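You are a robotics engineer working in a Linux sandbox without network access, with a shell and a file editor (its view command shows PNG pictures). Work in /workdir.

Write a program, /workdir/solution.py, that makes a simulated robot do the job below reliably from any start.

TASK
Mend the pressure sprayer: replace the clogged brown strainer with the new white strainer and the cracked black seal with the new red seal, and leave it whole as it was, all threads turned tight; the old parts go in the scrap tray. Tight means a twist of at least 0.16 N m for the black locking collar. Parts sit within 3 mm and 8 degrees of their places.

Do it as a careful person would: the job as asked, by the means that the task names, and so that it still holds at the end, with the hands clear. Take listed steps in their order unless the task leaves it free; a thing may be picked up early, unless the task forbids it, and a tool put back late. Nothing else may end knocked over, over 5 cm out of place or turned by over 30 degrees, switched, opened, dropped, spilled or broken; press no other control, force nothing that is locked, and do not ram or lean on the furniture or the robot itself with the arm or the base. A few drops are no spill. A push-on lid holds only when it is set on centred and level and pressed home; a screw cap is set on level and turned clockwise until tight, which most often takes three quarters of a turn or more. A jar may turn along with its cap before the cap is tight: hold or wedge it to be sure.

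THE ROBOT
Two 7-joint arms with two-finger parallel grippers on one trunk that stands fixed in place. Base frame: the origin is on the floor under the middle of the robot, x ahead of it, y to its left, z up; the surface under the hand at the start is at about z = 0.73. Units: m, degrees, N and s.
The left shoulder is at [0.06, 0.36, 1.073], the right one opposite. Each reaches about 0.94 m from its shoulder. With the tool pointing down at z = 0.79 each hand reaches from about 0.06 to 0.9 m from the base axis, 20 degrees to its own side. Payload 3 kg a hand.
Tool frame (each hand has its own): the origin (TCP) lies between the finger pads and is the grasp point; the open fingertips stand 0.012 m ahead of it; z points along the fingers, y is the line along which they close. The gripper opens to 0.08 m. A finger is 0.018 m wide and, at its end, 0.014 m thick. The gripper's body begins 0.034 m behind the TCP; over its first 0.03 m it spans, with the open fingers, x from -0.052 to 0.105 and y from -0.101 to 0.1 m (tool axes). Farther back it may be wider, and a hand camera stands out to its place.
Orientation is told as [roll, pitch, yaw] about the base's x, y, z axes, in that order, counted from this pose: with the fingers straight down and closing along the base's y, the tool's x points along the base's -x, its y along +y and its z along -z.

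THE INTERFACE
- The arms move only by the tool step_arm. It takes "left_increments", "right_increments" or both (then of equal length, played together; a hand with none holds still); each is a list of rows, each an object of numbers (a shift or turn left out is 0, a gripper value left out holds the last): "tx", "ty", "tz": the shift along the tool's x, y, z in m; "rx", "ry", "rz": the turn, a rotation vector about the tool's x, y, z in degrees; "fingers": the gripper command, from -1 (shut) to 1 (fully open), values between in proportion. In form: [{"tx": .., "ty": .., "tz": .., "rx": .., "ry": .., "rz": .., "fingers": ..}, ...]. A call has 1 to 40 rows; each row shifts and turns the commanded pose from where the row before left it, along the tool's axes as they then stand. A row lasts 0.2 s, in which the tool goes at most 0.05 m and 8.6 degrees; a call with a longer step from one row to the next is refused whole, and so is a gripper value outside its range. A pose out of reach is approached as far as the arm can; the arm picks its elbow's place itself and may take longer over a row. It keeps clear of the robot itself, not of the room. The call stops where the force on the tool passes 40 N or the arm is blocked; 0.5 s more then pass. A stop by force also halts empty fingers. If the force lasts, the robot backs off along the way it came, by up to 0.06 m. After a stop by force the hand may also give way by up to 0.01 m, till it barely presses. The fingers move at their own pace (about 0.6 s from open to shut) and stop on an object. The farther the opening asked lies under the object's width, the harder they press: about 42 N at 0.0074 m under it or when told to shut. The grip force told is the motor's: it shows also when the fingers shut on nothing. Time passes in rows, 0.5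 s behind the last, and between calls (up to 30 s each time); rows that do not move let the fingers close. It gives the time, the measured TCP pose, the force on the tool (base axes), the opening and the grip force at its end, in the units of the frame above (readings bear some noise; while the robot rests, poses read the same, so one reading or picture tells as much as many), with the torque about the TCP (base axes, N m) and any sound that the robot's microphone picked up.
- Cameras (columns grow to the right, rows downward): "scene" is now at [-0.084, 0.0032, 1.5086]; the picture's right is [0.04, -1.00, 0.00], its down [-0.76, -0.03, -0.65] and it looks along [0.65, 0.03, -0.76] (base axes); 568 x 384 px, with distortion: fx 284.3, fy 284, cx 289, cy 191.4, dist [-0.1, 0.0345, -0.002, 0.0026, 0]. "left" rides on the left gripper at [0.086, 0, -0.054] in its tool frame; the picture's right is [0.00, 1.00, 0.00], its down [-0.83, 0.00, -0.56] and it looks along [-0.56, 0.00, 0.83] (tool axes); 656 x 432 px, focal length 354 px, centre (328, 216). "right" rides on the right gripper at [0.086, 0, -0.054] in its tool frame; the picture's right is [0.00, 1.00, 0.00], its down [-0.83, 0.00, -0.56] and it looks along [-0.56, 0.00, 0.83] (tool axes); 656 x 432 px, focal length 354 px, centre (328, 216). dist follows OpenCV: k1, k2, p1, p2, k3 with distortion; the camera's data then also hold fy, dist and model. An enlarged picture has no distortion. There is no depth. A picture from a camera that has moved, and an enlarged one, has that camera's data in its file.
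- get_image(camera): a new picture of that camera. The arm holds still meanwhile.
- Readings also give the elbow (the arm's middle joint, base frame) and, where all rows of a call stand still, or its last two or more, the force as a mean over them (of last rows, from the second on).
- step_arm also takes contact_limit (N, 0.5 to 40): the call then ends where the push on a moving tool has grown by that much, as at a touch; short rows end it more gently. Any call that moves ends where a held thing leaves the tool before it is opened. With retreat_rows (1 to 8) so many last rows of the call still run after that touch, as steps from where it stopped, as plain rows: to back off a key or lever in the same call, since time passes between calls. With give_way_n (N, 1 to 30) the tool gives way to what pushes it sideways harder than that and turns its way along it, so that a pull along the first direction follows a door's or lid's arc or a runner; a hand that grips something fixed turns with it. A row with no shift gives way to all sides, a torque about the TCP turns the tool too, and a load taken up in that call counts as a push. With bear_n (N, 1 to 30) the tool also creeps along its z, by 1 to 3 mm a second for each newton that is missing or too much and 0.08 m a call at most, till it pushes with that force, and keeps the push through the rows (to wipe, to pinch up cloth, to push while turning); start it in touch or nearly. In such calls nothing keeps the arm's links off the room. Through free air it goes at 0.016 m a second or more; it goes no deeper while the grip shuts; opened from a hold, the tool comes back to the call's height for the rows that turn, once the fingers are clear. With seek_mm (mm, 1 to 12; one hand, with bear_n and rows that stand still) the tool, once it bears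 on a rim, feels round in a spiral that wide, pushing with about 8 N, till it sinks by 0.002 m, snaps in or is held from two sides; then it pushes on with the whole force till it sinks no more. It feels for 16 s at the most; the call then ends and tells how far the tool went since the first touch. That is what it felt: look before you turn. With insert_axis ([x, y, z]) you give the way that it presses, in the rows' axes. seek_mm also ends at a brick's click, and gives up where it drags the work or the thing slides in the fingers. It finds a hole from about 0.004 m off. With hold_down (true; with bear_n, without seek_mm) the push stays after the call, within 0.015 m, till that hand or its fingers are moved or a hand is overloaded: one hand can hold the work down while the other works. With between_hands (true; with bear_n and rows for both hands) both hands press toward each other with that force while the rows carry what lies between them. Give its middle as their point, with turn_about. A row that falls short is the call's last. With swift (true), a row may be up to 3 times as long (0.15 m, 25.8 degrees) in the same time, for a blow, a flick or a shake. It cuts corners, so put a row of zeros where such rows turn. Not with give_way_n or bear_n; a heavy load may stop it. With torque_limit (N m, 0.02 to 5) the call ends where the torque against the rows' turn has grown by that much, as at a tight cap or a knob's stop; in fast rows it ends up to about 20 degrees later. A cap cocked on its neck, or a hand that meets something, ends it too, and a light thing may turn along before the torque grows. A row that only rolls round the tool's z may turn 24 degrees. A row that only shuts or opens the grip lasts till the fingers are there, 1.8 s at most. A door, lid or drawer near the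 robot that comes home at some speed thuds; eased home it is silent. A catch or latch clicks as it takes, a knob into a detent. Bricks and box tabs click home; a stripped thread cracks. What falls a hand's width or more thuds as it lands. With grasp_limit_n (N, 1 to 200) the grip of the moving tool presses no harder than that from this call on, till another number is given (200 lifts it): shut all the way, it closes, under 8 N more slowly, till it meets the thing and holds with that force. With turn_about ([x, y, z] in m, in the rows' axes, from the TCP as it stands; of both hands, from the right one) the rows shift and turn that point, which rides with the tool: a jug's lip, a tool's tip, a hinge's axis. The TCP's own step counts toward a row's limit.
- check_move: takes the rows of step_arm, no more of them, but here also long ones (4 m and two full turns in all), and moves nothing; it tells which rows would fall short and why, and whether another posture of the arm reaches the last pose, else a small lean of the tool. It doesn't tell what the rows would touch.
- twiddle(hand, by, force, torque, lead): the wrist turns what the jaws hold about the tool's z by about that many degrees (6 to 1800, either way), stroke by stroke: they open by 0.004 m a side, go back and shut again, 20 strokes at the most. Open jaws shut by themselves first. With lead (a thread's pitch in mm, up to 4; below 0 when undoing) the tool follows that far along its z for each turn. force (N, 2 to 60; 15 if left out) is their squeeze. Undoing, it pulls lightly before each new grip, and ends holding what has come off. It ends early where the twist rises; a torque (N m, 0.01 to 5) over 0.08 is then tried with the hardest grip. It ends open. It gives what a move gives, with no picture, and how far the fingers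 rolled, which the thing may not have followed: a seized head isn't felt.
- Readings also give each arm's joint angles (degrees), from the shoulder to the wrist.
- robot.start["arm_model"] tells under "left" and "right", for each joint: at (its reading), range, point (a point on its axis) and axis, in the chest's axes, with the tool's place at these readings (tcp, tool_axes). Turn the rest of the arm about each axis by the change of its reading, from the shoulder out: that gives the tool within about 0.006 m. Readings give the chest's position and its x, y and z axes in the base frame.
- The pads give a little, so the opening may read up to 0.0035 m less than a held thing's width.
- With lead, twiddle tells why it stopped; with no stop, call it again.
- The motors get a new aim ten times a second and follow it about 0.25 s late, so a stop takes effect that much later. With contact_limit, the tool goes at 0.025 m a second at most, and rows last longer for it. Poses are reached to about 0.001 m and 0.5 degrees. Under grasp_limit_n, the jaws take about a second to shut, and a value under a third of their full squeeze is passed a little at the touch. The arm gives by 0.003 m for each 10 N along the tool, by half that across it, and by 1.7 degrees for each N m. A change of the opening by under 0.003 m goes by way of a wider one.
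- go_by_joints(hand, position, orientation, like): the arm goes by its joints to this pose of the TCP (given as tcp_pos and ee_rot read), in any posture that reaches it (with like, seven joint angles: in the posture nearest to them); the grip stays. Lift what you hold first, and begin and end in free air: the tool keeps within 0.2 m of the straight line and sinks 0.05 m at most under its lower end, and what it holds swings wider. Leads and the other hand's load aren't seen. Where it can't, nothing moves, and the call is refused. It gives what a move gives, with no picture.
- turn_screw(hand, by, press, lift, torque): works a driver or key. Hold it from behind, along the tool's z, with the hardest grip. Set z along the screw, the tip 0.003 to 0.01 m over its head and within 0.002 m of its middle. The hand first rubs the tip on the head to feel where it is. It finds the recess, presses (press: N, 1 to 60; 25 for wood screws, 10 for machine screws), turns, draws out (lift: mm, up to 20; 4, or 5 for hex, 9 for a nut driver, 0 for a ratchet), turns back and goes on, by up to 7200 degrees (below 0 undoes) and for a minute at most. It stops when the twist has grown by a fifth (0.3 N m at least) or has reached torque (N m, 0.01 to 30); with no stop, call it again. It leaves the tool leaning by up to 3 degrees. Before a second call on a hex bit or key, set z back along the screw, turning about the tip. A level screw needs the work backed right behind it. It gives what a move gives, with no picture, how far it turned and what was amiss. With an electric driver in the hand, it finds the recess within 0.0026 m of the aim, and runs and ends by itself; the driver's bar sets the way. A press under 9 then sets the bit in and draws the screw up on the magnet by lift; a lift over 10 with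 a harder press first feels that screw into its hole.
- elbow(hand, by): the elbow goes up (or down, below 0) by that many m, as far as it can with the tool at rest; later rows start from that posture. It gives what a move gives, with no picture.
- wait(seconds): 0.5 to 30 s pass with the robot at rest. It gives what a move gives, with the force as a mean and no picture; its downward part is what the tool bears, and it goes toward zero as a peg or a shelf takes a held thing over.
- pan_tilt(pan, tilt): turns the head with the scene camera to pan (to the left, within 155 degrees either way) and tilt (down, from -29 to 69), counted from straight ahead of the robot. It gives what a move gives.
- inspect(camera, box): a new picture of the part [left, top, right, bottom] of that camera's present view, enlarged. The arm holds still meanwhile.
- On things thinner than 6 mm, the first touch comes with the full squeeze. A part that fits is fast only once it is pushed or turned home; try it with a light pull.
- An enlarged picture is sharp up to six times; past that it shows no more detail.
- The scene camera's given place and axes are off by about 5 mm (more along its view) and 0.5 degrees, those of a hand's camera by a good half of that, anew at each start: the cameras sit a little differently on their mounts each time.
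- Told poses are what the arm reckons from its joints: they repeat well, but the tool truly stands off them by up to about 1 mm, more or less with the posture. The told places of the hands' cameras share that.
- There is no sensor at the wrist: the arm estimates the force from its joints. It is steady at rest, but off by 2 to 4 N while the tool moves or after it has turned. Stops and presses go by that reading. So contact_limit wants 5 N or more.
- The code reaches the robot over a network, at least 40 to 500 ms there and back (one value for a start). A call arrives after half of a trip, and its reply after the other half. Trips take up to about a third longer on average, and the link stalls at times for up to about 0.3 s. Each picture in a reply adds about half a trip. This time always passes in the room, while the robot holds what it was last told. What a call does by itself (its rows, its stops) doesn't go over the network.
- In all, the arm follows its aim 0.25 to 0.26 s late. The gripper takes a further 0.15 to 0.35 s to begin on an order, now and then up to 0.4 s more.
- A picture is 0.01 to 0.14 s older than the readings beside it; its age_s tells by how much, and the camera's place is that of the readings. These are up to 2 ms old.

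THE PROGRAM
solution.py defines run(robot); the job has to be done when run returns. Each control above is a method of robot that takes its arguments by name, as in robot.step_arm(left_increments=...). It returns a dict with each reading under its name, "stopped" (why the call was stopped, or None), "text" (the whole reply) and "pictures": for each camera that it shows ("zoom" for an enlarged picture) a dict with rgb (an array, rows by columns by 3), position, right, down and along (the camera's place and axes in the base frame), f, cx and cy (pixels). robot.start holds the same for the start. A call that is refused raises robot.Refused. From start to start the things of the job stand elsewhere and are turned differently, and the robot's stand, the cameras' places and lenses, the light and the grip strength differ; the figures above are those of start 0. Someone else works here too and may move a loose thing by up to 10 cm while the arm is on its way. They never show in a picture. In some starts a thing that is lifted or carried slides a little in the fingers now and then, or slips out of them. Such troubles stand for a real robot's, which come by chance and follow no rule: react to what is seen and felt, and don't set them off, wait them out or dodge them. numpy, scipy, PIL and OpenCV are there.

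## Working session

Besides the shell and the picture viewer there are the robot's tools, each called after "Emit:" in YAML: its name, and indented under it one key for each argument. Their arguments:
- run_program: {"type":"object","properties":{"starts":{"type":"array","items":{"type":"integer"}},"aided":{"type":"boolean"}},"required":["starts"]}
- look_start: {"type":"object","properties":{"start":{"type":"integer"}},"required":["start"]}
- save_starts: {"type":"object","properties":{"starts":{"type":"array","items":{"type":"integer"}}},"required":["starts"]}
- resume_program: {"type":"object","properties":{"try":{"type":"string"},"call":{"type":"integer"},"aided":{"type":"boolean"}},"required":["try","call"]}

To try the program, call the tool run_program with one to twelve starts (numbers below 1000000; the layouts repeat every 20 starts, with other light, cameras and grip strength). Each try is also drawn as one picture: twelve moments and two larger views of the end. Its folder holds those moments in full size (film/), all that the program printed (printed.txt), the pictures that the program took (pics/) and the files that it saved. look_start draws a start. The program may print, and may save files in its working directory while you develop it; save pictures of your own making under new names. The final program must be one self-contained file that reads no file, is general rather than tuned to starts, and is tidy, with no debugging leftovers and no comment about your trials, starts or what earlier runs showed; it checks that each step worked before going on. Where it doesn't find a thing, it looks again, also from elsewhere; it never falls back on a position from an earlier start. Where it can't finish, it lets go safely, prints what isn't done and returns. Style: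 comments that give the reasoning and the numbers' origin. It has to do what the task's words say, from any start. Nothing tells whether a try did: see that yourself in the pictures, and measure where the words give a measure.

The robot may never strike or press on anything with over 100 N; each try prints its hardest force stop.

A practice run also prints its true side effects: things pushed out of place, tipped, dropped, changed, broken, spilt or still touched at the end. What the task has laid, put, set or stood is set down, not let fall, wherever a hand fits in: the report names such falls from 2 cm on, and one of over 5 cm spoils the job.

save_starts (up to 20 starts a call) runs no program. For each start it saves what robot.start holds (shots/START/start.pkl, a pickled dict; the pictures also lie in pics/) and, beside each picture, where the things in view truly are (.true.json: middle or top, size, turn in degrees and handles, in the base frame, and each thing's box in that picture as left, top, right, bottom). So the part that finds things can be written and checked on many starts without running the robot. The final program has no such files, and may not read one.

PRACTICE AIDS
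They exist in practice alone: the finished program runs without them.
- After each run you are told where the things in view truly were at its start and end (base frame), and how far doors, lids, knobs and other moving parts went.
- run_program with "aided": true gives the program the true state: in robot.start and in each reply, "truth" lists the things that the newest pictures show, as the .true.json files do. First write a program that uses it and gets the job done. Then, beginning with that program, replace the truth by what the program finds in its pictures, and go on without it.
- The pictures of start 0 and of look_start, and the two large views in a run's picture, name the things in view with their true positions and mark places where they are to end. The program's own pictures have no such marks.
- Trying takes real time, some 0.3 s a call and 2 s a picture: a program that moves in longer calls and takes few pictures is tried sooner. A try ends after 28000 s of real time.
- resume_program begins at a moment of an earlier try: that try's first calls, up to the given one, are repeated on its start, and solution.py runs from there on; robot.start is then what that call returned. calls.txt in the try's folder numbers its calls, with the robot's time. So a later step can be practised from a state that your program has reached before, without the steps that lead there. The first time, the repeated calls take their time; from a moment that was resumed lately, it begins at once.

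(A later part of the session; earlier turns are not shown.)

```bash
cd /workdir && cat > solution.py <<'EOF'
import numpy as np
def run(robot):
    for box in ([235,65,365,175],[230,135,310,220],[295,150,375,205],[295,190,375,245],[200,160,260,200],[235,220,305,255]):
        r=robot.inspect(camera='scene',box=box)
        print(r['text'], {k:(v.shape if k=='rgb' else v) for k,v in r['pictures']['zoom'].items()})
    r=robot.inspect(camera='right',box=[340,20,600,190])
    r=robot.inspect(camera='left',box=[0,0,380,200])
    print(r.keys())
    print(r.get('truth'))
    r=robot.step_arm(left_increments=[{'tx':0.04}]*3)
    print(r['text'], r.keys(), r['pictures'].keys())
    r=robot.check_move(left_increments=[{'tx':-0.8}])
    print(r)
EOF
```

```text
(no output)
```

Emit:
run_program:
  starts: [0]
  aided: true

```text
start 0: the program ran to its end; ended at 7 s after 10 calls; force stops 0; side effects: none; picture: runs/002_start0/film.png
truly, at the start (base frame, m): new white strainer middle [0.665, -0.042, 0.78], turned 158.0 degrees; new red seal middle [0.627, -0.21, 0.744], turned -49.0 degrees; yellow-handled air pump middle [0.555, 0.09, 0.917], turned -90.0 degrees; black locking collar middle [0.555, 0.09, 0.922], turned -90.0 degrees; scrap tray top [0.483, -0.115, 0.742], turned -90.0 degrees; white spray button middle [0.662, -0.305, 0.839], slid to -0.0 (shut 0.0, open 0.005); white spray head middle [0.662, -0.305, 0.807], turned 70.0 degrees; pink spray button middle [0.732, -0.332, 0.837], slid to -0.0 (shut 0.0, open 0.005); pink spray head middle [0.732, -0.332, 0.805], turned -140.0 degrees; purple spray button middle [0.789, -0.323, 0.837], slid to -0.0 (shut 0.0, open 0.005); purple spray head middle [0.789, -0.323, 0.805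], turned -30.0 degrees; white-topped spray bottle middle [0.662, -0.305, 0.777], turned 70.0 degrees; pressure sprayer tank middle [0.555, 0.097, 0.826], turned -90.0 degrees; flip lid of the solution bottle middle [0.894, -0.339, 0.893], turned to -0.0 degrees (shut 0.0, open 150.0); dip tube of the white head middle [0.662, -0.301, 0.756], turned to -0.1 degrees (shut -32.0, open 32.0); teal cap middle [0.894, -0.339, 0.883], turned 160.0 degrees
truly, at the end (base frame, m): new white strainer middle [0.665, -0.042, 0.78], turned 158.0 degrees; new red seal middle [0.627, -0.21, 0.744], turned -49.0 degrees; yellow-handled air pump middle [0.555, 0.09, 0.917], turned -90.0 degrees; black locking collar middle [0.555, 0.09, 0.922], turned -90.0 degrees; scrap tray top [0.483, -0.115, 0.742], turned -90.0 degrees; white spray button middle [0.662, -0.305, 0.839], slid to -0.0 (shut 0.0, open 0.005); white spray head middle [0.662, -0.305, 0.807], turned 70.0 degrees; pink spray button middle [0.732, -0.332, 0.837], slid to -0.0 (shut 0.0, open 0.005); pink spray head middle [0.732, -0.332, 0.805], turned -140.0 degrees; purple spray button middle [0.789, -0.323, 0.837], slid to -0.0 (shut 0.0, open 0.005); purple spray head middle [0.789, -0.323, 0.805], turned -30.0 degrees; white-topped spray bottle middle [0.662, -0.305, 0.777], turned 70.0 degrees; flip lid of the solution bottle middle [0.894, -0.339, 0.893], turned to -0.0 degrees (shut 0.0, open 150.0); dip tube of the white head middle [0.662, -0.301, 0.756], turned to -0.1 degrees (shut -32.0, open 32.0); teal cap middle [0.894, -0.339, 0.883], turned 160.0 degrees; pink-topped spray bottle middle [0.732, -0.332, 0.776], turned -140.0 degrees
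truly, parts that move: white spray button slides from 0 (shut) to 5 (open) mm: -0 at the start, -0 to -0 on the way, -0 at the end; pink spray button slides from 0 (shut) to 5 (open) mm: -0 at the start, -0 to -0 on the way, -0 at the end; purple spray button slides from 0 (shut) to 5 (open) mm: -0 at the start, -0 to -0 on the way, -0 at the end; flip lid of the solution bottle turns from 0 (shut) to 150 (open) degrees: -0 at the start, -0 to -0 on the way, -0 at the end; dip tube of the white head turns from -32 (shut) to 32 (open) degrees: -0.1 at the start, -0.1 to -0.1 on the way, -0.1 at the end
8.0, 'tilt': 0, 'foot_top_z': [0.738, 0.823]}, {'name': 'new red seal', 'centre': [0.627, -0.21, 0.744], 'size': [0.046, 0.046, 0.012], 'yaw': -49.0, 'tilt': 0, 'foot_top_z': [0.738, 0.75]}, {'name': 'yellow-handled air pump', 'centre': [0.555, 0.09, 0.917], 'size': [0.046, 0.046, 0.126], 'yaw': -90.0, 'tilt': 0, 'foot_top_z': [0.854, 0.98]}, {'name': 'black locking collar', 'centre': [0.555, 0.09, 0.922], 'size': [0.057, 0.057, 0.037], 'yaw': -90.0, 'tilt': 0, 'foot_top_z': [0.903, 0.94]}, {'name': 'scrap tray', 'top': [0.483, -0.115, 0.742], 'size': [0.164, 0.114], 'yaw': -90.0}, {'name': 'white spray button', 'centre': [0.662, -0.305, 0.839], 'handles': [[0.662, -0.305, 0.845]], 'moves': 'slides', 'axis': [0.0, 0.0, -1.0], 'now': -0.0, 'shut_open': [0.0, 0.005]}, {'name': 'white spray head', 'centre': [0.662, -0.305, 0.807], 'size': [0.021, 0.021, 0.051], 'yaw': 70.0, 'tilt': 0, 'foot_top_z': [0.782, 0.833]}, {'name': 'pink spray button', 'centre': [0.732, -0.332, 0.837], 'handles': [[0.732, -0.332, 0.843]], 'moves': 'slides', 'axis': [0.0, 0.0, -1.0], 'now': -0.0, 'shut_open': [0.0, 0.005]}, {'name': 'pink spray head', 'centre': [0.732, -0.332, 0.805], 'size': [0.021,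 0.021, 0.051], 'yaw': -140.0, 'tilt': 0, 'foot_top_z': [0.78, 0.831]}, {'name': 'purple spray button', 'centre': [0.789, -0.323, 0.837], 'handles': [[0.789, -0.323, 0.843]], 'moves': 'slides', 'axis': [0.0, 0.0, -1.0], 'now': -0.0, 'shut_open': [0.0, 0.005]}, {'name': 'purple spray head', 'centre': [0.789, -0.323, 0.805], 'size': [0.021, 0.021, 0.051], 'yaw': -30.0, 'tilt': 0, 'foot_top_z': [0.78, 0.831]}, {'name': 'white-topped spray bottle', 'centre': [0.662, -0.305, 0.777], 'size': [0.038, 0.038, 0.094], 'yaw': 70.0, 'tilt': 0, 'foot_top_z': [0.73, 0.824]}, {'name': 'flip lid of the solution bottle', 'centre': [0.894, -0.339, 0.893], 'handles': [[0.899, -0.326, 0.89]], 'moves': 'turns', 'axis': [0.94, -0.34, 0.0], 'pivot': [0.89, -0.351, 0.888], 'now': -0.0, 'shut_open': [0.0, 150.0]}, {'name': 'dip tube of the white head', 'centre': [0.662, -0.301, 0.756], 'moves': 'turns', 'axis': [0.98, 0.17, 0.0], 'pivot': [0.662, -0.305, 0.782], 'now': -0.1, 'shut_open': [-32.0, 32.0]}, {'name': 'teal cap', 'centre': [0.894, -0.339, 0.883], 'size': [0.026, 0.026, 0.02], 'yaw': 160.0, 'tilt': 0, 'foot_top_z': [0.873, 0.893]}, {'name': 'pink-topped spray bottle', 'centre': [0.732, -0.332, 0.776], 'size': [0.032, 0.032, 0.092], 'yaw': -140.0, 'tilt': 0, 'foot_top_z': [0.73, 0.822]}], 'pictures': {}}
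```

```bash
cd /workdir && ls -R runs; cut -c1-1200 runs/002_start0/printed.txt | head -120; cat runs/002_start0/calls.txt
```

```text
runs:
002_start0

runs/002_start0:
calls.txt
film
film.png
pics
printed.txt
solution.py

runs/002_start0/film:
00_0s.png
01_0s.png
02_0s.png
03_6s.png
04_6s.png
05_6s.png
06_6s.png
07_6s.png
08_6s.png
09_7s.png
10_7s.png
11_7s.png

runs/002_start0/pics:
000_left.json
000_left.png
000_right.json
000_right.png
000_scene.json
000_scene.png
001_zoom.json
001_zoom.png
002_zoom.json
002_zoom.png
003_zoom.json
003_zoom.png
004_zoom.json
004_zoom.png
005_zoom.json
005_zoom.png
006_zoom.json
006_zoom.png
007_zoom.json
007_zoom.png
008_zoom.json
008_zoom.png
3.39 times; it has an f, cx and cy of its own {'position': array([-0.084 ,  0.0032,  1.5086]), 'right': array([ 0.0402, -0.9992,  0.    ]), 'down': array([-0.7559, -0.0304, -0.654 ]), 'along': array([ 0.6534,  0.0263, -0.7565]), 'f': 964.6, 'cx': 246.4, 'cy': 438.5, 'age_s': 0.081, 'rgb': (383, 568, 3)}
4.47 times; it has an f, cx and cy of its own {'position': array([-0.084 ,  0.0032,  1.5086]), 'right': array([ 0.0402, -0.9992,  0.    ]), 'down': array([-0.7559, -0.0304, -0.654 ]), 'along': array([ 0.6534,  0.0263, -0.7565]), 'f': 1269.5, 'cx': 369.9, 'cy': 253.8, 'age_s': 0.107, 'rgb': (383, 568, 3)}
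6.89 times; it has an f, cx and cy of its own {'position': array([-0.084 ,  0.0032,  1.5086]), 'right': array([ 0.0402, -0.9992,  0.    ]), 'down': array([-0.7559, -0.0304, -0.654 ]), 'along': array([ 0.6534,  0.0263, -0.7565]), 'f': 1960.2, 'cx': -35.4, 'cy': 287.6, 'age_s': 0.097, 'rgb': (383, 568, 3)}
6.86 times; it has an f, cx and cy of its own {'position': array([-0.084 ,  0.0032,  1.5086]), 'right': array([ 0.0402, -0.9992,  0.    ]), 'down': array([-0.7559, -0.0304, -0.654 ]), 'along': array([ 0.6534,  0.0263, -0.7565]), 'f': 1950.7, 'cx': -34.8, 'cy': 9.7, 'age_s': 0.083, 'rgb': (383, 568, 3)}
9.30 times; it has an f, cx and cy of its own {'position': array([-0.084 ,  0.0032,  1.5086]), 'right': array([ 0.0402, -0.9992,  0.    ]), 'down': array([-0.7559, -0.0304, -0.654 ]), 'along': array([ 0.6534,  0.0263, -0.7565]), 'f': 2644.4, 'cx': 838.2, 'cy': 298.3, 'age_s': 0.103, 'rgb': (383, 568, 3)}
8.03 times; it has an f, cx and cy of its own {'position': array([-0.084 ,  0.0032,  1.5086]), 'right': array([ 0.0402, -0.9992,  0.    ]), 'down': array([-0.7559, -0.0304, -0.654 ]), 'along': array([ 0.6534,  0.0263, -0.7565]), 'f': 2284.3, 'cx': 439.0, 'cy': -182.5, 'age_s': 0.082, 'rgb': (383, 568, 3)}
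dict_keys(['stopped', 'text', '1.73 times; it has an f, cx and cy of its own', 'truth', 'pictures'])
[{'name': 'new white strainer', 'centre': [0.665, -0.042, 0.78], 'size': [0.046, 0.046, 0.085], 'yaw': 158.0, 'tilt': 0, 'foot_top_z': [0.738, 0.823]}, {'name': 'new red seal', 'centre': [0.627, -0.21, 0.744], 'size': [0.046, 0.046, 0.012], 'yaw': -49.0, 'tilt': 0, 'foot_top_z': [0.738, 0.75]}, {'name': 'yellow-handled air pump', 'centre': [0.555, 0.09, 0.917], 'size': [0.046, 0.046, 0.126], 'yaw': -90.0, 'tilt': 0, 'foot_top_z': [0.854, 0.98]}, {'name': 'black locking collar', 'centre': [0.555, 0.09, 0.922], 'size': [0.057, 0.057, 0.037], 'yaw': -90.0, 'tilt': 0, 'foot_top_z': [0.903, 0.94]}, {'name': 'scrap tray', 'top': [0.483, -0.115, 0.742], 'size': [0.164, 0.114], 'yaw': -90.0}, {'name': 'white spray button', 'centre': [0.662, -0.305, 0.839], 'handles': [[0.662, -0.305, 0.845]], 'moves': 'slides', 'axis': [0.0, 0.0, -1.0], 'now': -0.0, 'shut_open': [0.0, 0.005]}, {'name': 'white spray head', 'centre': [0.662, -0.305, 0.807], 'size': [0.021, 0.021, 0.051], 'yaw': 70.0, 'tilt': 0, 'foot_top_z': [0.782, 0.833]}, {'name': 'pink spray button', 'centre': [0.732, -0.332, 0.837], 'handles': [[0.732, -0.332, 0.843]], 'moves': 'slides', 'axis': [0.0, 0.0, -1.0], 'now': -0.0, 'shut_open
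time_s: 6.4
left_tcp_pos: [0.4437, 0.2511, 1.1401]
left_ee_rot: [0.0, -0.2, 0.0]
left_ft_force: [-0.8, 1.0, 1.5]
left_wrist_torque: [-0.08, -0.03, 0.08]
left_gripper_width: 0.08
left_grasp_force: 0.0
left_joint angles: [7.8, -29.2, 6.9, 137.3, 3.5, 71.5, 12.7]
left_elbow: [-0.0231, 0.3609, 1.3889]
right_tcp_pos: [0.6134, -0.2718, 1.1249]
right_ee_rot: [0.0, 0.1, 0.0]
right_ft_force: [0.3, 0.6, -0.6]
right_wrist_torque: [-0.07, 0.03, 0.09]
right_gripper_width: 0.08
right_grasp_force: 0.2
right_joint angles: [5.1, 0.2, 3.9, 110.2, 0.0, 69.6, 9.0]
right_elbow: [0.1419, -0.3471, 1.389]
left joints allow a turn about the tool's z of: [280.0, -160.0]
chest position: [0.0003, -0.0002, 1.0729]
chest axes: [[1.0, 0.0001, -0.0003], [-0.0001, 1.0, 0.0001], [0.0003, -0.0001, 1.0]]
head pan, tilt: [2.3, 49.2] dict_keys(['stopped', 'text', 'time_s', 'left_tcp_pos', 'left_ee_rot', 'left_ft_force', 'left_wrist_torque', 'left_gripper_width', 'left_grasp_force', 'left_joint angles', 'left_elbow', 'right_tcp_pos', 'right_ee_rot', 'right_ft_force', 'right_wrist_torque', 'right_gripper_width', 'right_grasp_force', 'right_joint angles', 'right_elbow', "left joints allow a turn about the tool's z of", 'chest position', 'chest axes', 'head pan, tilt', 'truth', 'pictures']) dict_keys([])
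{'stopped': None, 'text': 'left hand would fall short: row 1 (row 1: the arm is stretched; short by 0.439 m and 0.0 degrees; no clear posture reaches the last pose from here)', 'left hand would fall short': 'row 1 (row 1: the arm is stretched; short by 0.439 m and 0.0 degrees; no clear posture reaches the last pose from here)', 'truth': [{'name': 'new white strainer', 'centre': [0.665, -0.042, 0.78], 'size': [0.046, 0.046, 0.085], 'yaw': 158.0, 'tilt': 0, 'foot_top_z': [0.738, 0.823]}, {'name': 'new red seal', 'centre': [0.627, -0.21, 0.744], 'size': [0.046, 0.046, 0.012], 'yaw': -49.0, 'tilt': 0, 'foot_top_z': [0.738, 0.75]}, {'name': 'yellow-handled air pump', 'centre': [0.555, 0.09, 0.917], 'size': [0.046, 0.046, 0.126], 'yaw': -90.0, 'tilt': 0, 'foot_top_z': [0.854, 0.98]}, {'name': 'black locking collar', 'centre': [0.555, 0.09, 0.922], 'size': [0.057, 0.057, 0.037], 'yaw': -90.0, 'tilt': 0, 'foot_top_z': [0.903, 0.94]}, {'name': 'scrap tray', 'top': [0.483, -0.115, 0.742], 'size': [0.164, 0.114], 'yaw': -90.0}, {'name': 'white spray button', 'centre': [0.662, -0.305, 0.839], 'handles': [[0.662, -0.305, 0.845]], 'moves': 'slides', 'axis': [0.0, 0.0, -1.0], 'now': -0.0, 'shut_o
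1 0.2 s inspect
2 0.9 s inspect
3 1.6 s inspect
4 2.2 s inspect
5 2.8 s inspect
6 3.4 s inspect
7 4.0 s inspect
8 4.7 s inspect
9 6.4 s step_arm
10 6.9 s check_move
```

```bash
cd /workdir && mkdir -p tools && cat > tools/mont.py <<'EOF'
import sys,glob
from PIL import Image, ImageDraw
def mont(files,out,cols=2,scale=1.0):
    ims=[Image.open(f).convert('RGB') for f in files]
    ims=[i.resize((int(i.width*scale),int(i.height*scale)),Image.LANCZOS) for i in ims]
    w=max(i.width for i in ims);h=max(i.height for i in ims)
    rows=(len(ims)+cols-1)//cols
    M=Image.new('RGB',(w*cols,h*rows))
    for k,i in enumerate(ims):
        ImageDraw.Draw(i).text((3,3),'/'.join(files[k].split('/')[-3:]).replace('pics/',''),fill=(255,255,0))
        M.paste(i,((k%cols)*w,(k//cols)*h))
    M.save(out)
if __name__=='__main__':
    mont(sys.argv[4:],sys.argv[1],int(sys.argv[2]),float(sys.argv[3]))
EOF
python3 tools/mont.py /tmp/a.png 2 1 runs/002_start0/pics/*zoom.png
```

```text
(no output)
```

View /tmp/a.png

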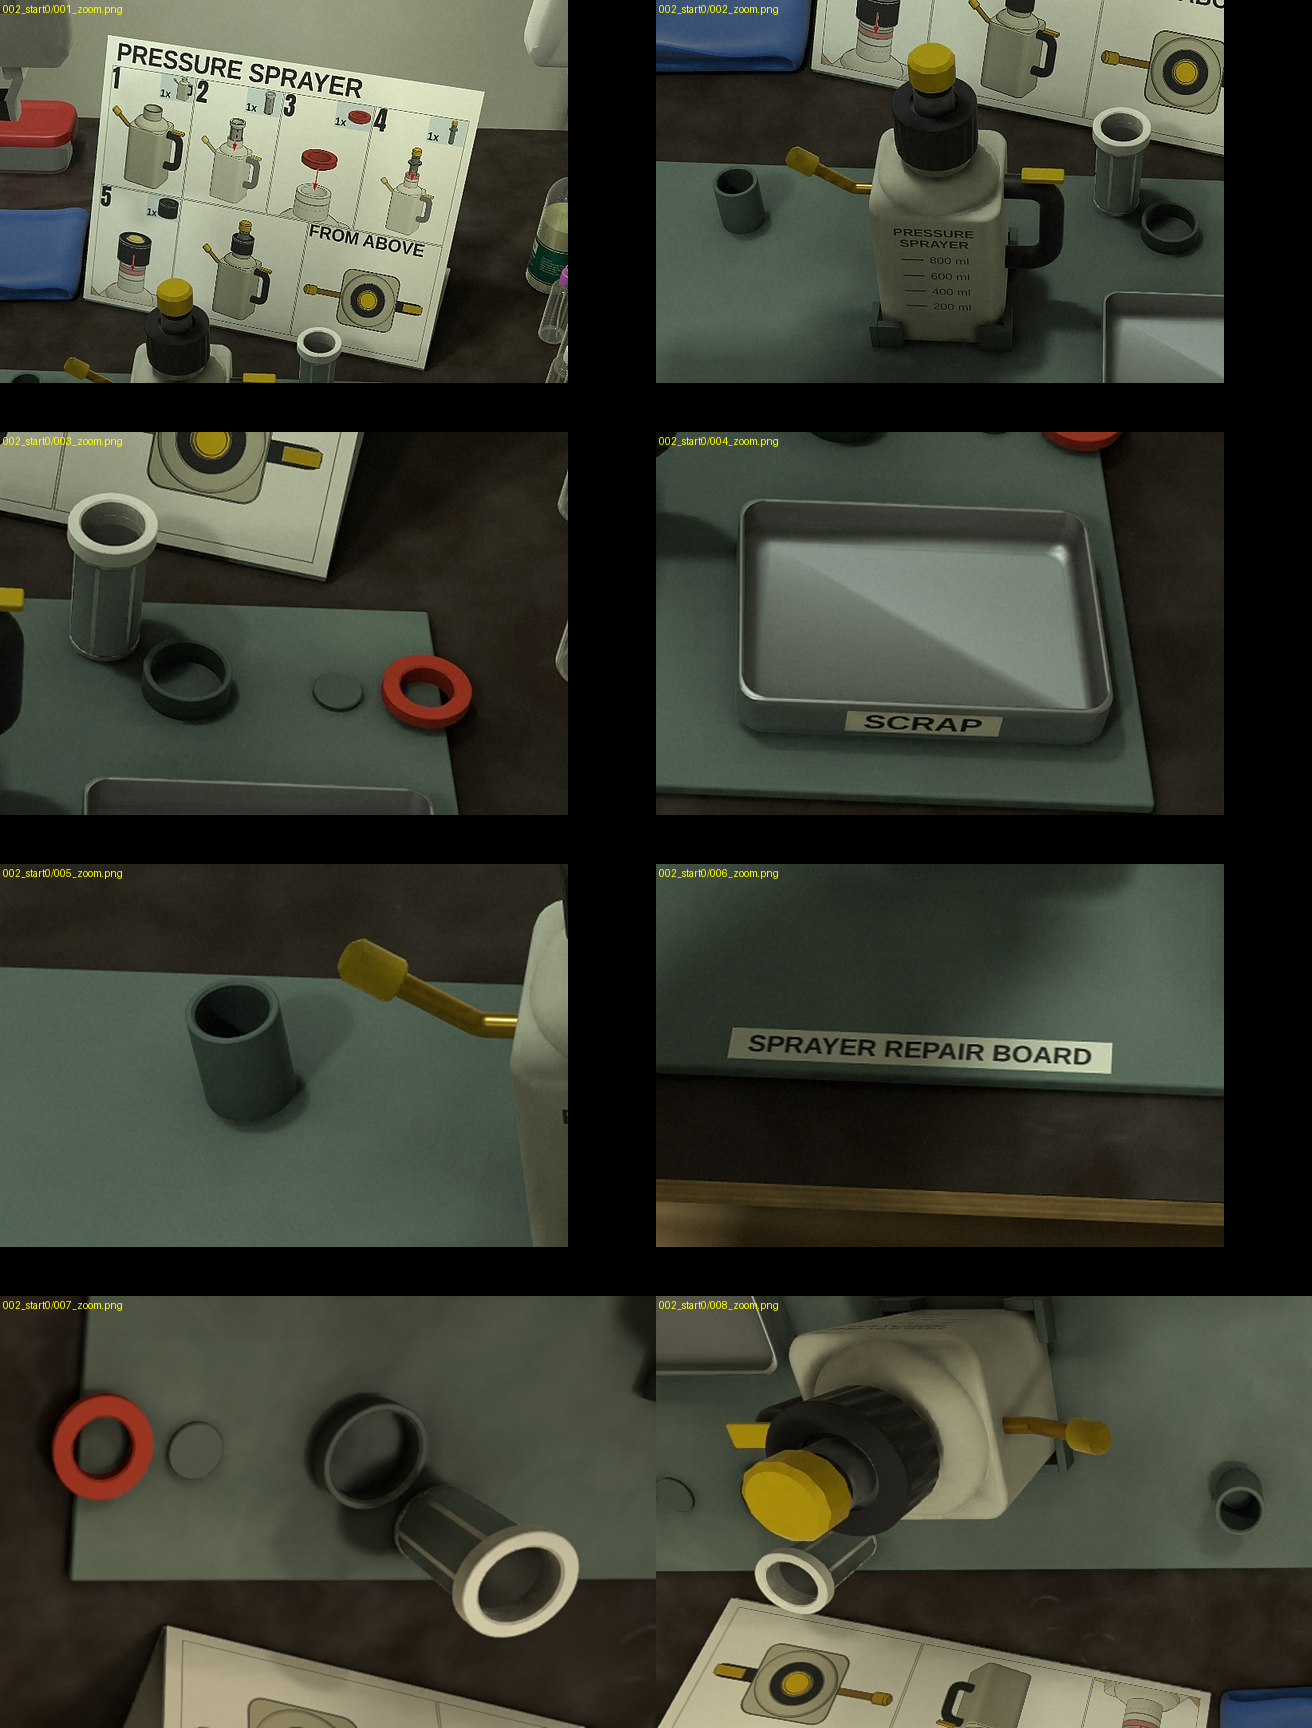

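```bash
cd /workdir && python3 -c "
import json
for s in range(20):
    T={}
    for c in ['scene','left','right']:
        for t in json.load(open(f'shots/{s}/pics/000_{c}.true.json'))['things']: T[t['name']]=t
    for n in ['sprayer repair board','pressure sprayer leaflet']:
        if n in T and s in (1,2,16): print(s,T[n])
    for n in ['new red seal','new white strainer']:
        if T[n]['tilt']: print(s,T[n])
"
mkdir -p dev && cat > dev/lib0.py <<'EOF'
import numpy as np, json, pickle
from scipy.spatial.transform import Rotation as Rot
R0=np.diag([-1.,1,-1])
LOG=open('log.txt','w')
def log(*a):
    print(*[np.round(x,4).tolist() if isinstance(x,np.ndarray) else x for x in a],file=LOG,flush=True)
def ori(yaw=0,pitch=0,roll=0):
    return Rot.from_euler('xyz',[roll,pitch,yaw],degrees=True).as_matrix()@R0
KEEP=('strainer','seal','pump','collar','tank','tray')
class Bot:
    def __init__(s,robot):
        s.r=robot; s.last=dict(robot.start); s.T={}
        s.up(robot.start)
        if 'left_tcp_pos' not in s.last: s.up(robot.wait(seconds=0.5))
    def up(s,r):
        s.last.update(r)
        for t in r.get('truth',[]) or []: s.T[t['name']]=t
        return r
    def truth(s,*keys):
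        for t in s.last.get('truth',[]):
            if any(k in t['name'] for k in (keys or KEEP)): log('   T',t['name'],t.get('centre',t.get('top')),t.get('size'),'yaw',t.get('yaw'),'tilt',t.get('tilt'),t.get('foot_top_z'))
    def pos(s,h): return np.array(s.last[h+'_tcp_pos'])
    def rot(s,h):
        r=s.last[h+'_ee_rot']; return ori(r[2],r[1],r[0])
    def show(s,h,tag=''):
        L=s.last
        log(tag,'t',L['time_s'],L[h+'_tcp_pos'],L[h+'_ee_rot'],'F',L[h+'_ft_force'],'M',L[h+'_wrist_torque'],'w',L[h+'_gripper_width'],L[h+'_grasp_force'],'stop',L['stopped'])
        for l in L['text'].split('\n'):
            if not l.startswith(('left_','right_','time_s','chest','head pan','left joints allow','right joints allow')): log('     >',l)
    def rows(s,h,rows,**kw):
        return s.up(s.r.step_arm(**{h+'_increments':rows},**kw))
    def move(s,h,p,R=None,step=0.04,turn=8,fingers=None,settle=0,**kw):
        p0,Ra=s.pos(h),s.rot(h)
        if R is None: R=Ra
        p=np.array(p,float)
        rv=Rot.from_matrix(Ra.T@R).as_rotvec(degrees=True)
        n=max(1,int(np.ceil(max(np.linalg.norm(p-p0)/step,np.linalg.norm(rv)/turn))))
        rows=[];Rc=Ra
        for i in range(n):
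            t=Rc.T@(p-p0)/n
            row=dict(zip(('tx','ty','tz','rx','ry','rz'),map(float,[*t,*(rv/n)])))
            if fingers is not None: row['fingers']=fingers
            rows.append(row); Rc=Rc@Rot.from_rotvec(rv/n,degrees=True).as_matrix()
        rows+=[{'tx':0.0}]*settle
        for i in range(0,len(rows),40):
            r=s.rows(h,rows[i:i+40],**kw)
            if r['stopped']: break
        return r
    def grip(s,h,w,**kw):
        return s.rows(h,[{'fingers':float(np.clip(w/0.04-1,-1,1))}],**kw)
    def img(s,c):
        return s.up(s.r.get_image(camera=c))['pictures'][c]
    def zoom(s,h,P,size):
        R=s.rot(h); C=s.pos(h)+R@np.array([0.086,0,-0.054])
        d=R.T@(np.array(P)-C)
        x,y,z=d[1],-0.827*d[0]-0.5625*d[2],-0.5625*d[0]+0.827*d[2]
        u,v=328+354*x/z,216+354*y/z; r=354*size/z/2
        box=[int(max(0,u-r)),int(max(0,v-r)),int(min(656,u+r)),int(min(432,v+r))]
        return s.up(s.r.inspect(camera=h,box=box))['pictures']['zoom']
EOF
cat dev/lib0.py > solution.py; cat >> solution.py <<'EOF'
def run(robot):
    b=Bot(robot)
    N=np.array([0.555,0.09,0.93])
    for box in ([258,78,302,112],[298,84,345,118],[252,106,300,140]):
        robot.inspect(camera='scene',box=box)
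    b.move('left',[0.5,0.3,1.1],ori()); b.show('left')
    for i in range(3):
        b.rows('left',[{'tx':0.0}]); b.show('left','zero')
    for i in range(3):
        b.rows('left',[{'tx':0.0003}]); b.show('left','small')
    for i in range(3):
        b.move('left',[0.5,0.3,1.1],ori()); b.show('left','again')
    b.move('left',[0.555,0.20,1.0],ori(-90,-45)); b.show('left')
    b.move('left',[0.555,0.21,0.88],ori(-90,-50)); b.show('left') if False else None
    b.img('left'); b.zoom('left',N,0.12)
    b.move('left',[0.555,0.20,1.05],ori(-90,-45)); b.show('left')
    b.move('left',[0.555,0.09,1.03],ori()); b.show('left')
    b.img('left'); b.zoom('left',N+[0,0,0.02],0.1)
    b.move('right',[0.6,-0.2,0.85],ori(0,-20)); b.show('right')
    b.move('right',[0.55,-0.21,0.80],ori(0,-30)); b.show('right')
    b.img('right'); b.zoom('right',[0.627,-0.21,0.744],0.06); b.zoom('right',[0.665,-0.042,0.78],0.12)
    b.move('right',[0.5,-0.2,1.05],ori()); b.show('right')
    b.move('left',[0.555,0.09,0.96],ori()); b.show('left')
    b.img('left')
    b.move('left',[0.555,0.09,0.935],ori(),step=0.002,contact_limit=6); b.show('left')
    b.img('left'); b.truth()
EOF
sed -i 's/\[0.555,0.21,0.88\],ori(-90,-50)/[0.555,0.21,0.92],ori(-90,-50)/' solution.py
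```

```text
1 {'name': 'sprayer repair board', 'centre': [0.445, 0.09, 0.756], 'size': [0.62, 0.3, 0.053], 'yaw': -90.0, 'tilt': 0, 'foot_top_z': [0.73, 0.783], 'box': [298, 0, 656, 102]}
2 {'name': 'sprayer repair board', 'centre': [0.445, 0.14, 0.756], 'size': [0.62, 0.3, 0.053], 'yaw': -90.0, 'tilt': 0, 'foot_top_z': [0.73, 0.783], 'box': [305, 0, 656, 81]}
2 {'name': 'new red seal', 'centre': [0.578, -0.187, 0.738], 'size': [0.046, 0.046, 0.012], 'yaw': -105.0, 'tilt': 7, 'foot_top_z': [0.728, 0.747], 'box': [274, 45, 312, 87]}
7 {'name': 'new white strainer', 'centre': [0.708, -0.218, 0.751], 'size': [0.046, 0.046, 0.085], 'yaw': -145.0, 'tilt': 87, 'foot_top_z': [0.722, 0.781], 'box': [254, 171, 319, 228]}
15 {'name': 'new white strainer', 'centre': [0.644, -0.266, 0.751], 'size': [0.046, 0.046, 0.085], 'yaw': 5.0, 'tilt': 87, 'foot_top_z': [0.717, 0.785], 'box': [266, 193, 330, 226]}
16 {'name': 'pressure sprayer leaflet', 'centre': [0.735, 0.065, 0.863], 'size': [0.42, 0.193, 0.265], 'yaw': -81.0, 'tilt': 0, 'foot_top_z': [0.73, 0.995], 'box': [288, 107, 656, 419]}
18 {'name': 'new red seal', 'centre': [0.482, -0.186, 0.74], 'size': [0.046, 0.046, 0.012], 'yaw': 162.0, 'tilt': 16, 'foot_top_z': [0.726, 0.754], 'box': [235, 0, 277, 42]}
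19 {'name': 'new red seal', 'centre': [0.615, -0.182, 0.741], 'size': [0.046, 0.046, 0.012], 'yaw': -180.0, 'tilt': 18, 'foot_top_z': [0.728, 0.753], 'box': [298, 124, 332, 159]}
```

Emit:
run_program:
  starts: [0]
  aided: true

```text
start 0: the program ran to its end; ended at 41 s after 31 calls; force stops 0; side effects: sprayer pump is still touched; picture: runs/003_start0/film.png
truly, at the start (base frame, m): new white strainer middle [0.665, -0.042, 0.78], turned 158.0 degrees; new red seal middle [0.627, -0.21, 0.744], turned -49.0 degrees; yellow-handled air pump middle [0.555, 0.09, 0.917], turned -90.0 degrees; black locking collar middle [0.555, 0.09, 0.922], turned -90.0 degrees; scrap tray top [0.483, -0.115, 0.742], turned -90.0 degrees; white spray button middle [0.662, -0.305, 0.839], slid to -0.0 (shut 0.0, open 0.005); white spray head middle [0.662, -0.305, 0.807], turned 70.0 degrees; pink spray button middle [0.732, -0.332, 0.837], slid to -0.0 (shut 0.0, open 0.005); pink spray head middle [0.732, -0.332, 0.805], turned -140.0 degrees; purple spray button middle [0.789, -0.323, 0.837], slid to -0.0 (shut 0.0, open 0.005); purple spray head middle [0.789, -0.323, 0.805], turned -30.0 degrees; white-topped spray bottle middle [0.662, -0.305, 0.777], turned 70.0 degrees; pressure sprayer tank middle [0.555, 0.097, 0.826], turned -90.0 degrees; flip lid of the solution bottle middle [0.894, -0.339, 0.893], turned to -0.0 degrees (shut 0.0, open 150.0); dip tube of the white head middle [0.662, -0.301, 0.756], turned to -0.1 degrees (shut -32.0, open 32.0); teal cap middle [0.894, -0.339, 0.883], turned 160.0 degrees
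truly, at the end (base frame, m): new white strainer middle [0.665, -0.042, 0.78], turned 158.0 degrees; new red seal middle [0.627, -0.21, 0.744], turned -49.0 degrees; yellow-handled air pump middle [0.555, 0.09, 0.917], turned -90.0 degrees; black locking collar middle [0.555, 0.09, 0.922], turned -90.0 degrees; scrap tray top [0.483, -0.115, 0.742], turned -90.0 degrees; pressure sprayer tank middle [0.555, 0.097, 0.826], turned -90.0 degrees; sprayer repair board middle [0.545, 0.09, 0.756], turned -90.0 degrees; white spray button middle [0.662, -0.305, 0.839], slid to -0.0 (shut 0.0, open 0.005); scrap tray middle [0.483, -0.115, 0.753], turned -90.0 degrees; white spray head middle [0.662, -0.305, 0.807], turned 70.0 degrees; pressure sprayer leaflet middle [0.866, 0.013, 0.863], turned -104.0 degrees; pink spray button middle [0.732, -0.332, 0.837], slid to -0.0 (shut 0.0, open 0.005); white-topped spray bottle middle [0.662, -0.305, 0.777], turned 70.0 degrees; dip tube of the white head middle [0.662, -0.301, 0.756], turned to -0.1 degrees (shut -32.0, open 32.0); pink spray head middle [0.732, -0.332, 0.805], turned -140.0 degrees; purple spray button middle [0.789, -0.323, 0.837], slid to -0.0 (shut 0.0, open 0.005)
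truly, parts that move: white spray button slides from 0 (shut) to 5 (open) mm: -0 at the start, -0 to -0 on the way, -0 at the end; pink spray button slides from 0 (shut) to 5 (open) mm: -0 at the start, -0 to -0 on the way, -0 at the end; purple spray button slides from 0 (shut) to 5 (open) mm: -0 at the start, -0 to -0 on the way, -0 at the end; flip lid of the solution bottle turns from 0 (shut) to 150 (open) degrees: -0 at the start, -0 to -0 on the way, -0 at the end; dip tube of the white head turns from -32 (shut) to 32 (open) degrees: -0.1 at the start, -0.1 to -0.1 on the way, -0.1 at the end; blue spray button slides from 0 (shut) to 5 (open) mm: -0 at the start, -0 to -0 on the way, -0 at the end; dip tube of the purple head turns from -32 (shut) to 32 (open) degrees: -0.1 at the start, -0.1 to -0.1 on the way, -0.1 at the end; dip tube of the pink head turns from -32 (shut) to 32 (open) degrees: -0.1 at the start, -0.1 to -0.1 on the way, -0.1 at the end
```

```bash
cd /workdir && ls runs/003_start0 runs/003_start0/pics | grep -v json | tr '\n' ' '; cat runs/003_start0/log.txt; python3 tools/mont.py /tmp/a.png 3 0.9 $(ls runs/003_start0/pics/*.png | grep -v 000_)
```

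```text
runs/003_start0: calls.txt film film.png log.txt pics printed.txt solution.py  runs/003_start0/pics: 000_left.png 000_right.png 000_scene.png 001_zoom.png 002_zoom.png 003_zoom.png 019_left.png 020_zoom.png 024_left.png 025_zoom.png 029_right.png 030_zoom.png 031_zoom.png 035_left.png 037_left.png  t 3.3 [0.4995, 0.3003, 1.0995] [-0.1, -0.1, 0.0] F [-1.5, 0.6, 0.8] M [0.05, -0.21, 0.15] w 0.08 0.0 stop None
zero t 4.5 [0.4998, 0.3001, 1.0998] [0.0, 0.0, 0.0] F [-1.6, 0.5, 0.5] M [0.01, -0.14, 0.04] w 0.08 0.1 stop None
zero t 5.6 [0.4998, 0.3001, 1.0998] [0.0, 0.0, 0.0] F [-1.7, 0.9, 0.4] M [0.0, -0.17, 0.07] w 0.08 0.1 stop None
zero t 6.7 [0.4998, 0.3001, 1.0998] [0.0, 0.0, 0.0] F [-1.5, 1.0, 0.6] M [-0.04, -0.11, 0.08] w 0.08 0.1 stop None
small t 7.9 [0.4998, 0.3001, 1.0998] [0.0, 0.0, 0.0] F [-1.4, 1.1, 0.6] M [-0.08, -0.1, 0.09] w 0.08 0.0 stop None
small t 9.0 [0.4998, 0.3001, 1.0998] [0.0, 0.0, 0.0] F [-1.2, 1.1, 0.5] M [-0.08, -0.09, 0.09] w 0.08 0.1 stop None
small t 10.1 [0.4986, 0.3, 1.1001] [0.0, 0.0, 0.0] F [-1.6, 0.3, 0.6] M [0.05, -0.21, 0.06] w 0.08 0.0 stop None
again t 11.2 [0.5005, 0.3003, 1.1001] [0.0, 0.0, 0.0] F [-2.7, 0.2, 0.6] M [0.04, -0.24, 0.15] w 0.08 0.1 stop None
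again t 12.4 [0.5005, 0.3002, 1.1001] [0.0, 0.0, 0.0] F [-3.1, -0.1, 0.8] M [0.12, -0.3, 0.14] w 0.08 0.0 stop None
again t 13.5 [0.4993, 0.3, 1.1] [0.0, 0.0, 0.0] F [-2.7, -0.6, 1.0] M [0.11, -0.21, 0.11] w 0.08 0.1 stop None
 t 17.0 [0.5553, 0.1994, 0.9996] [0.4, -45.1, -90.3] F [-2.4, 0.1, 1.4] M [0.19, -0.34, 0.27] w 0.08 0.0 stop None
 t 21.5 [0.5549, 0.1995, 1.0491] [0.1, -44.5, -90.1] F [-2.8, -0.2, 0.2] M [0.29, -0.16, 0.23] w 0.08 0.1 stop None
 t 25.1 [0.5539, 0.0909, 1.031] [0.0, 0.1, 0.1] F [-1.8, -0.8, 3.7] M [0.16, -0.12, 0.07] w 0.08 0.1 stop None
 t 28.9 [0.6001, -0.1997, 0.851] [0.0, -20.1, 0.2] F [-0.8, 0.4, 0.5] M [0.0, -0.08, 0.07] w 0.08 0.0 stop None
 t 30.5 [0.5498, -0.2096, 0.7995] [0.3, -29.8, -0.2] F [0.4, 0.1, -0.7] M [0.01, -0.05, 0.11] w 0.08 0.1 stop None
 t 34.8 [0.4997, -0.1992, 1.05] [-0.4, 0.0, 0.0] F [-0.1, 0.1, -1.5] M [-0.14, 0.01, 0.06] w 0.08 0.0 stop None
 t 36.1 [0.5548, 0.0898, 0.9603] [-0.2, 0.0, -0.1] F [-0.1, 0.0, 2.7] M [0.19, 0.03, -0.01] w 0.08 0.0 stop None
 t 39.9 [0.5554, 0.0893, 0.9459] [-0.2, 0.0, 0.4] F [0.4, -0.1, 0.3] M [0.03, -0.05, -0.06] w 0.08 0.0 stop stopped in row 11 (left hand): the force on the tool changed by as much as was asked; the commanded pose now lies on the row's line, as far along as the tool got
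     > stopped in row 11 (left hand): the force on the tool changed by as much as was asked; the commanded pose now lies on the row's line, as far along as the tool got
   T new white strainer [0.665, -0.042, 0.78] [0.046, 0.046, 0.085] yaw 158.0 tilt 0 [0.738, 0.823]
   T new red seal [0.627, -0.21, 0.744] [0.046, 0.046, 0.012] yaw -49.0 tilt 0 [0.738, 0.75]
   T yellow-handled air pump [0.555, 0.09, 0.917] [0.046, 0.046, 0.126] yaw -90.0 tilt 0 [0.854, 0.98]
   T black locking collar [0.555, 0.09, 0.922] [0.057, 0.057, 0.037] yaw -90.0 tilt 0 [0.903, 0.94]
   T scrap tray [0.483, -0.115, 0.742] [0.164, 0.114] yaw -90.0 tilt None None
   T pressure sprayer tank [0.555, 0.097, 0.826] [0.199, 0.092, 0.176] yaw -90.0 tilt 0 [0.738, 0.914]
   T scrap tray [0.483, -0.115, 0.753] [0.17, 0.12, 0.03] yaw -90.0 tilt 0 [0.738, 0.768]
```

View /tmp/a.png

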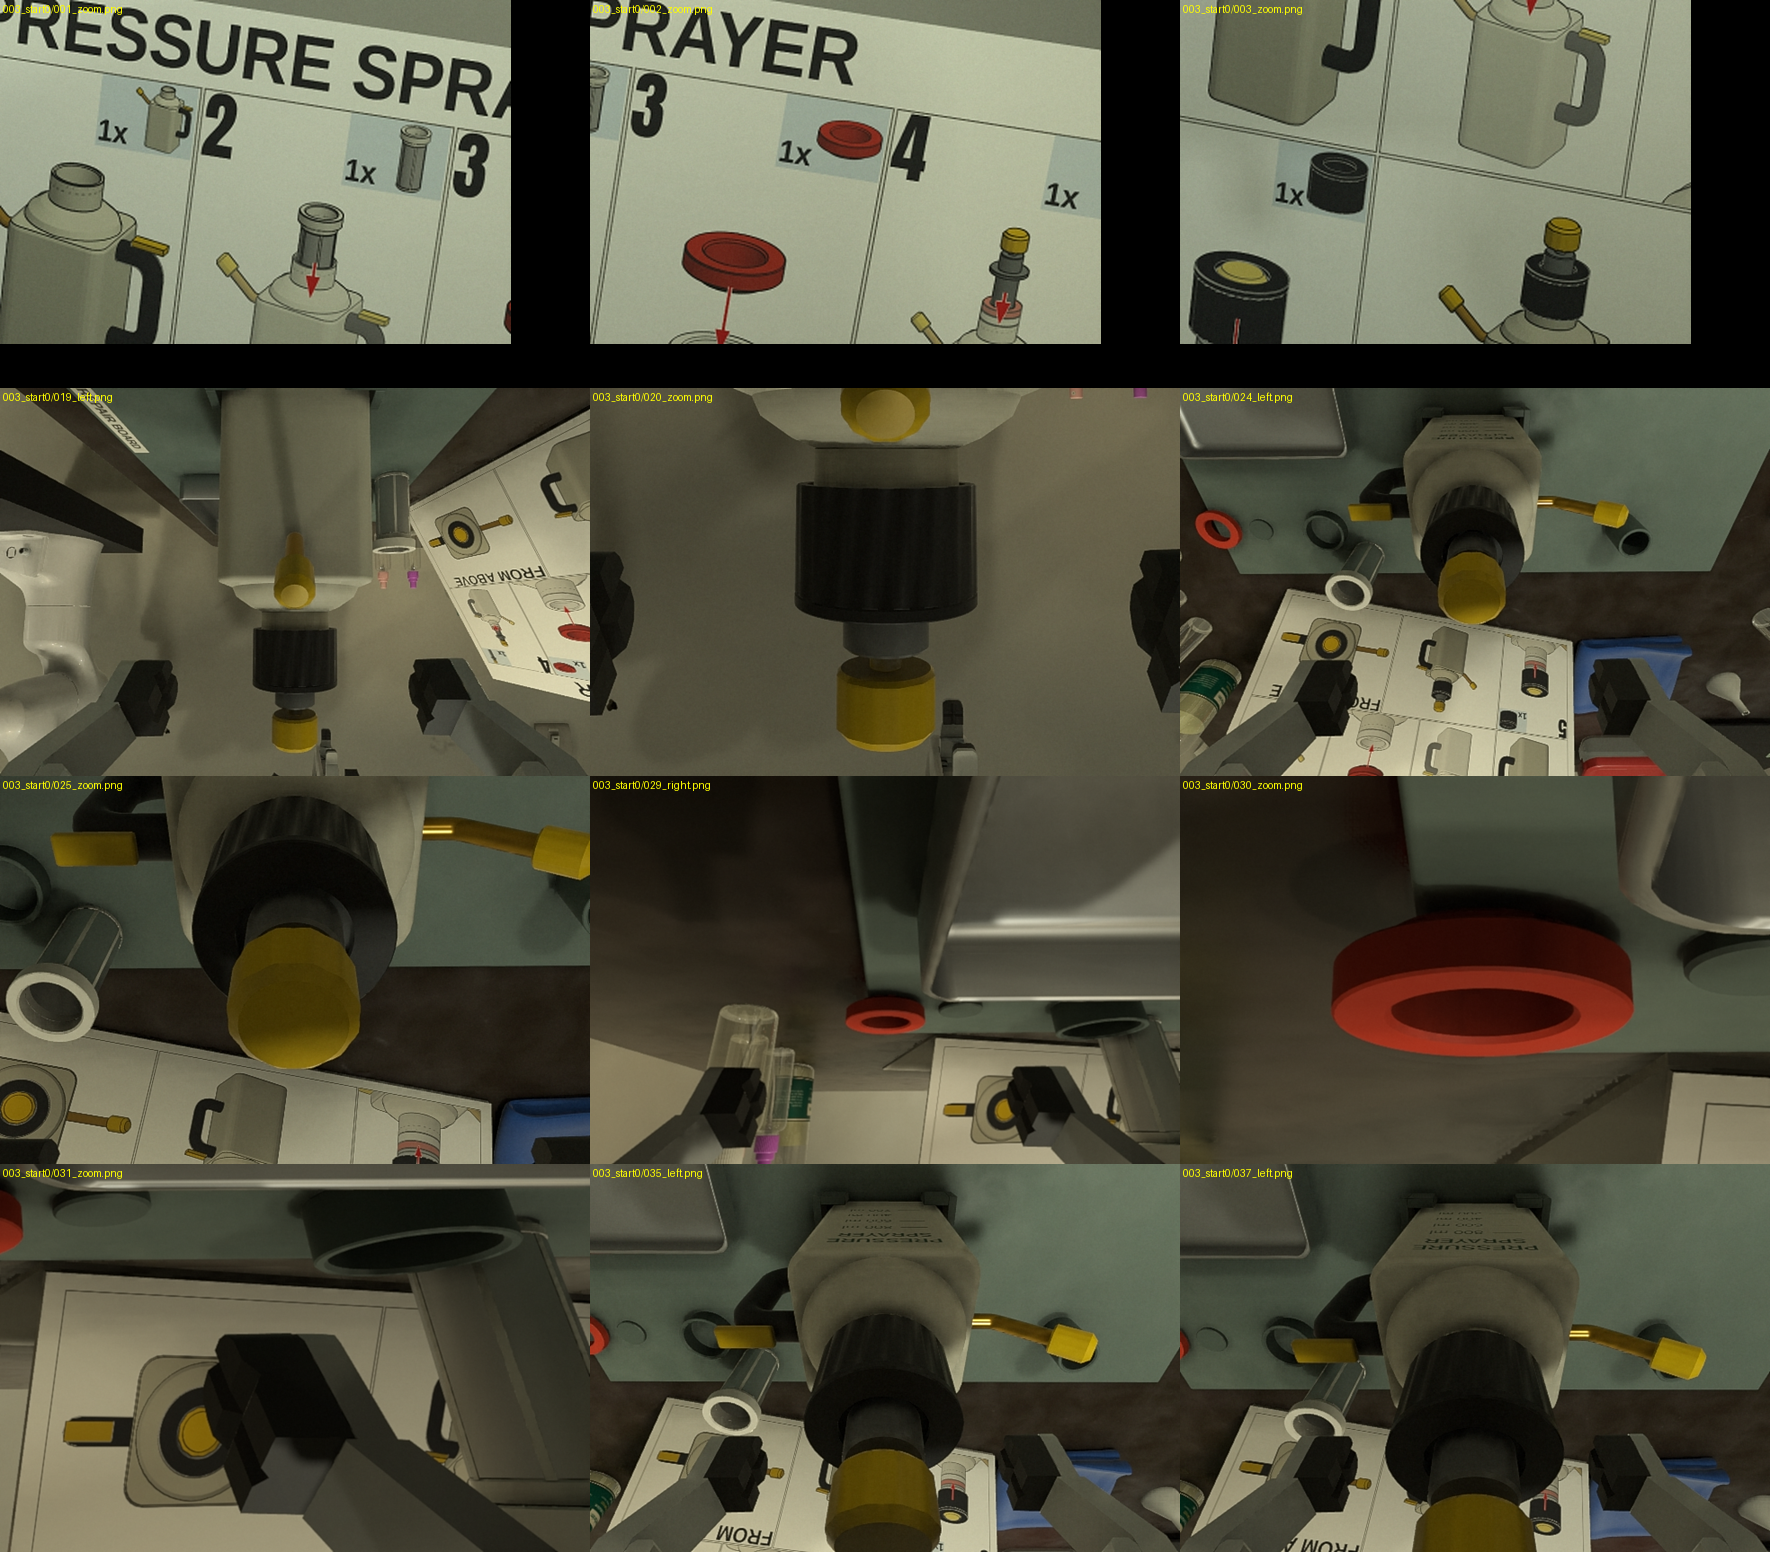

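```bash
cd /workdir && python3 - <<'EOF'
s=open('dev/lib0.py').read()
s=s.replace("""        if 'left_tcp_pos' not in s.last: s.up(robot.wait(seconds=0.5))
""","""        if 'left_tcp_pos' not in s.last: s.up(robot.wait(seconds=0.5))
        s.cmd={}
        for h in ('left','right'): s.sync(h)
    def sync(s,h): s.cmd[h]=(s.pos(h),s.rot(h))
""")
s=s.replace("p0,Ra=s.pos(h),s.rot(h)\n","p0,Ra=s.cmd[h]\n")
s=s.replace("""            if r['stopped']: break
        return r""","""            if r['stopped']: break
        s.cmd[h]=(p,R)
        if r['stopped'] or 'bear_n' in kw or 'give_way_n' in kw: s.sync(h)
        return r""")
s=s.replace("'stop',L['stopped'])","'stop',bool(L['stopped']))")
open('dev/lib0.py','w').write(s)
EOF
cat dev/lib0.py > solution.py; cat >> solution.py <<'EOF'
def run(robot):
    b=Bot(robot); h='left'
    N=np.array([0.555,0.09,0.0]); Z=np.array([0,0,1.])
    b.move('right',[0.5,-0.3,1.1])
    b.move(h,N+Z*1.0,ori(-100)); b.show(h)
    b.move(h,N+Z*0.9475,ori(-100),step=0.015,settle=2); b.show(h); log(b.last['text'])
    b.grip(h,0,grasp_limit_n=30); b.show(h,'grip'); b.truth('collar','tank')
    b.img(h)
    for k in range(3):
        for y in range(-80,101,20):
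            b.move(h,N+Z*(0.9475+(y+100)/360*0.003),ori(y),turn=5); b.show(h,f'y{y}'); b.truth('collar','pump')
        b.img(h)
        z=b.cmd[h][0][2]
        b.move(h,N+Z*(z+0.004),step=0.001,settle=3); b.show(h,'pull'); b.truth('collar','tank')
        b.move(h,N+Z*(z),step=0.001,settle=3); b.show(h,'back'); b.truth('collar','tank')
        b.grip(h,0.075)
        b.move(h,N+Z*0.9475); b.truth('collar','tank')
        b.move(h,N+Z*0.9475,ori(-100),turn=20,settle=1); b.show(h)
        b.grip(h,0); b.show(h,'grip'); b.truth('collar','tank')
EOF
```

```text
(no output)
```

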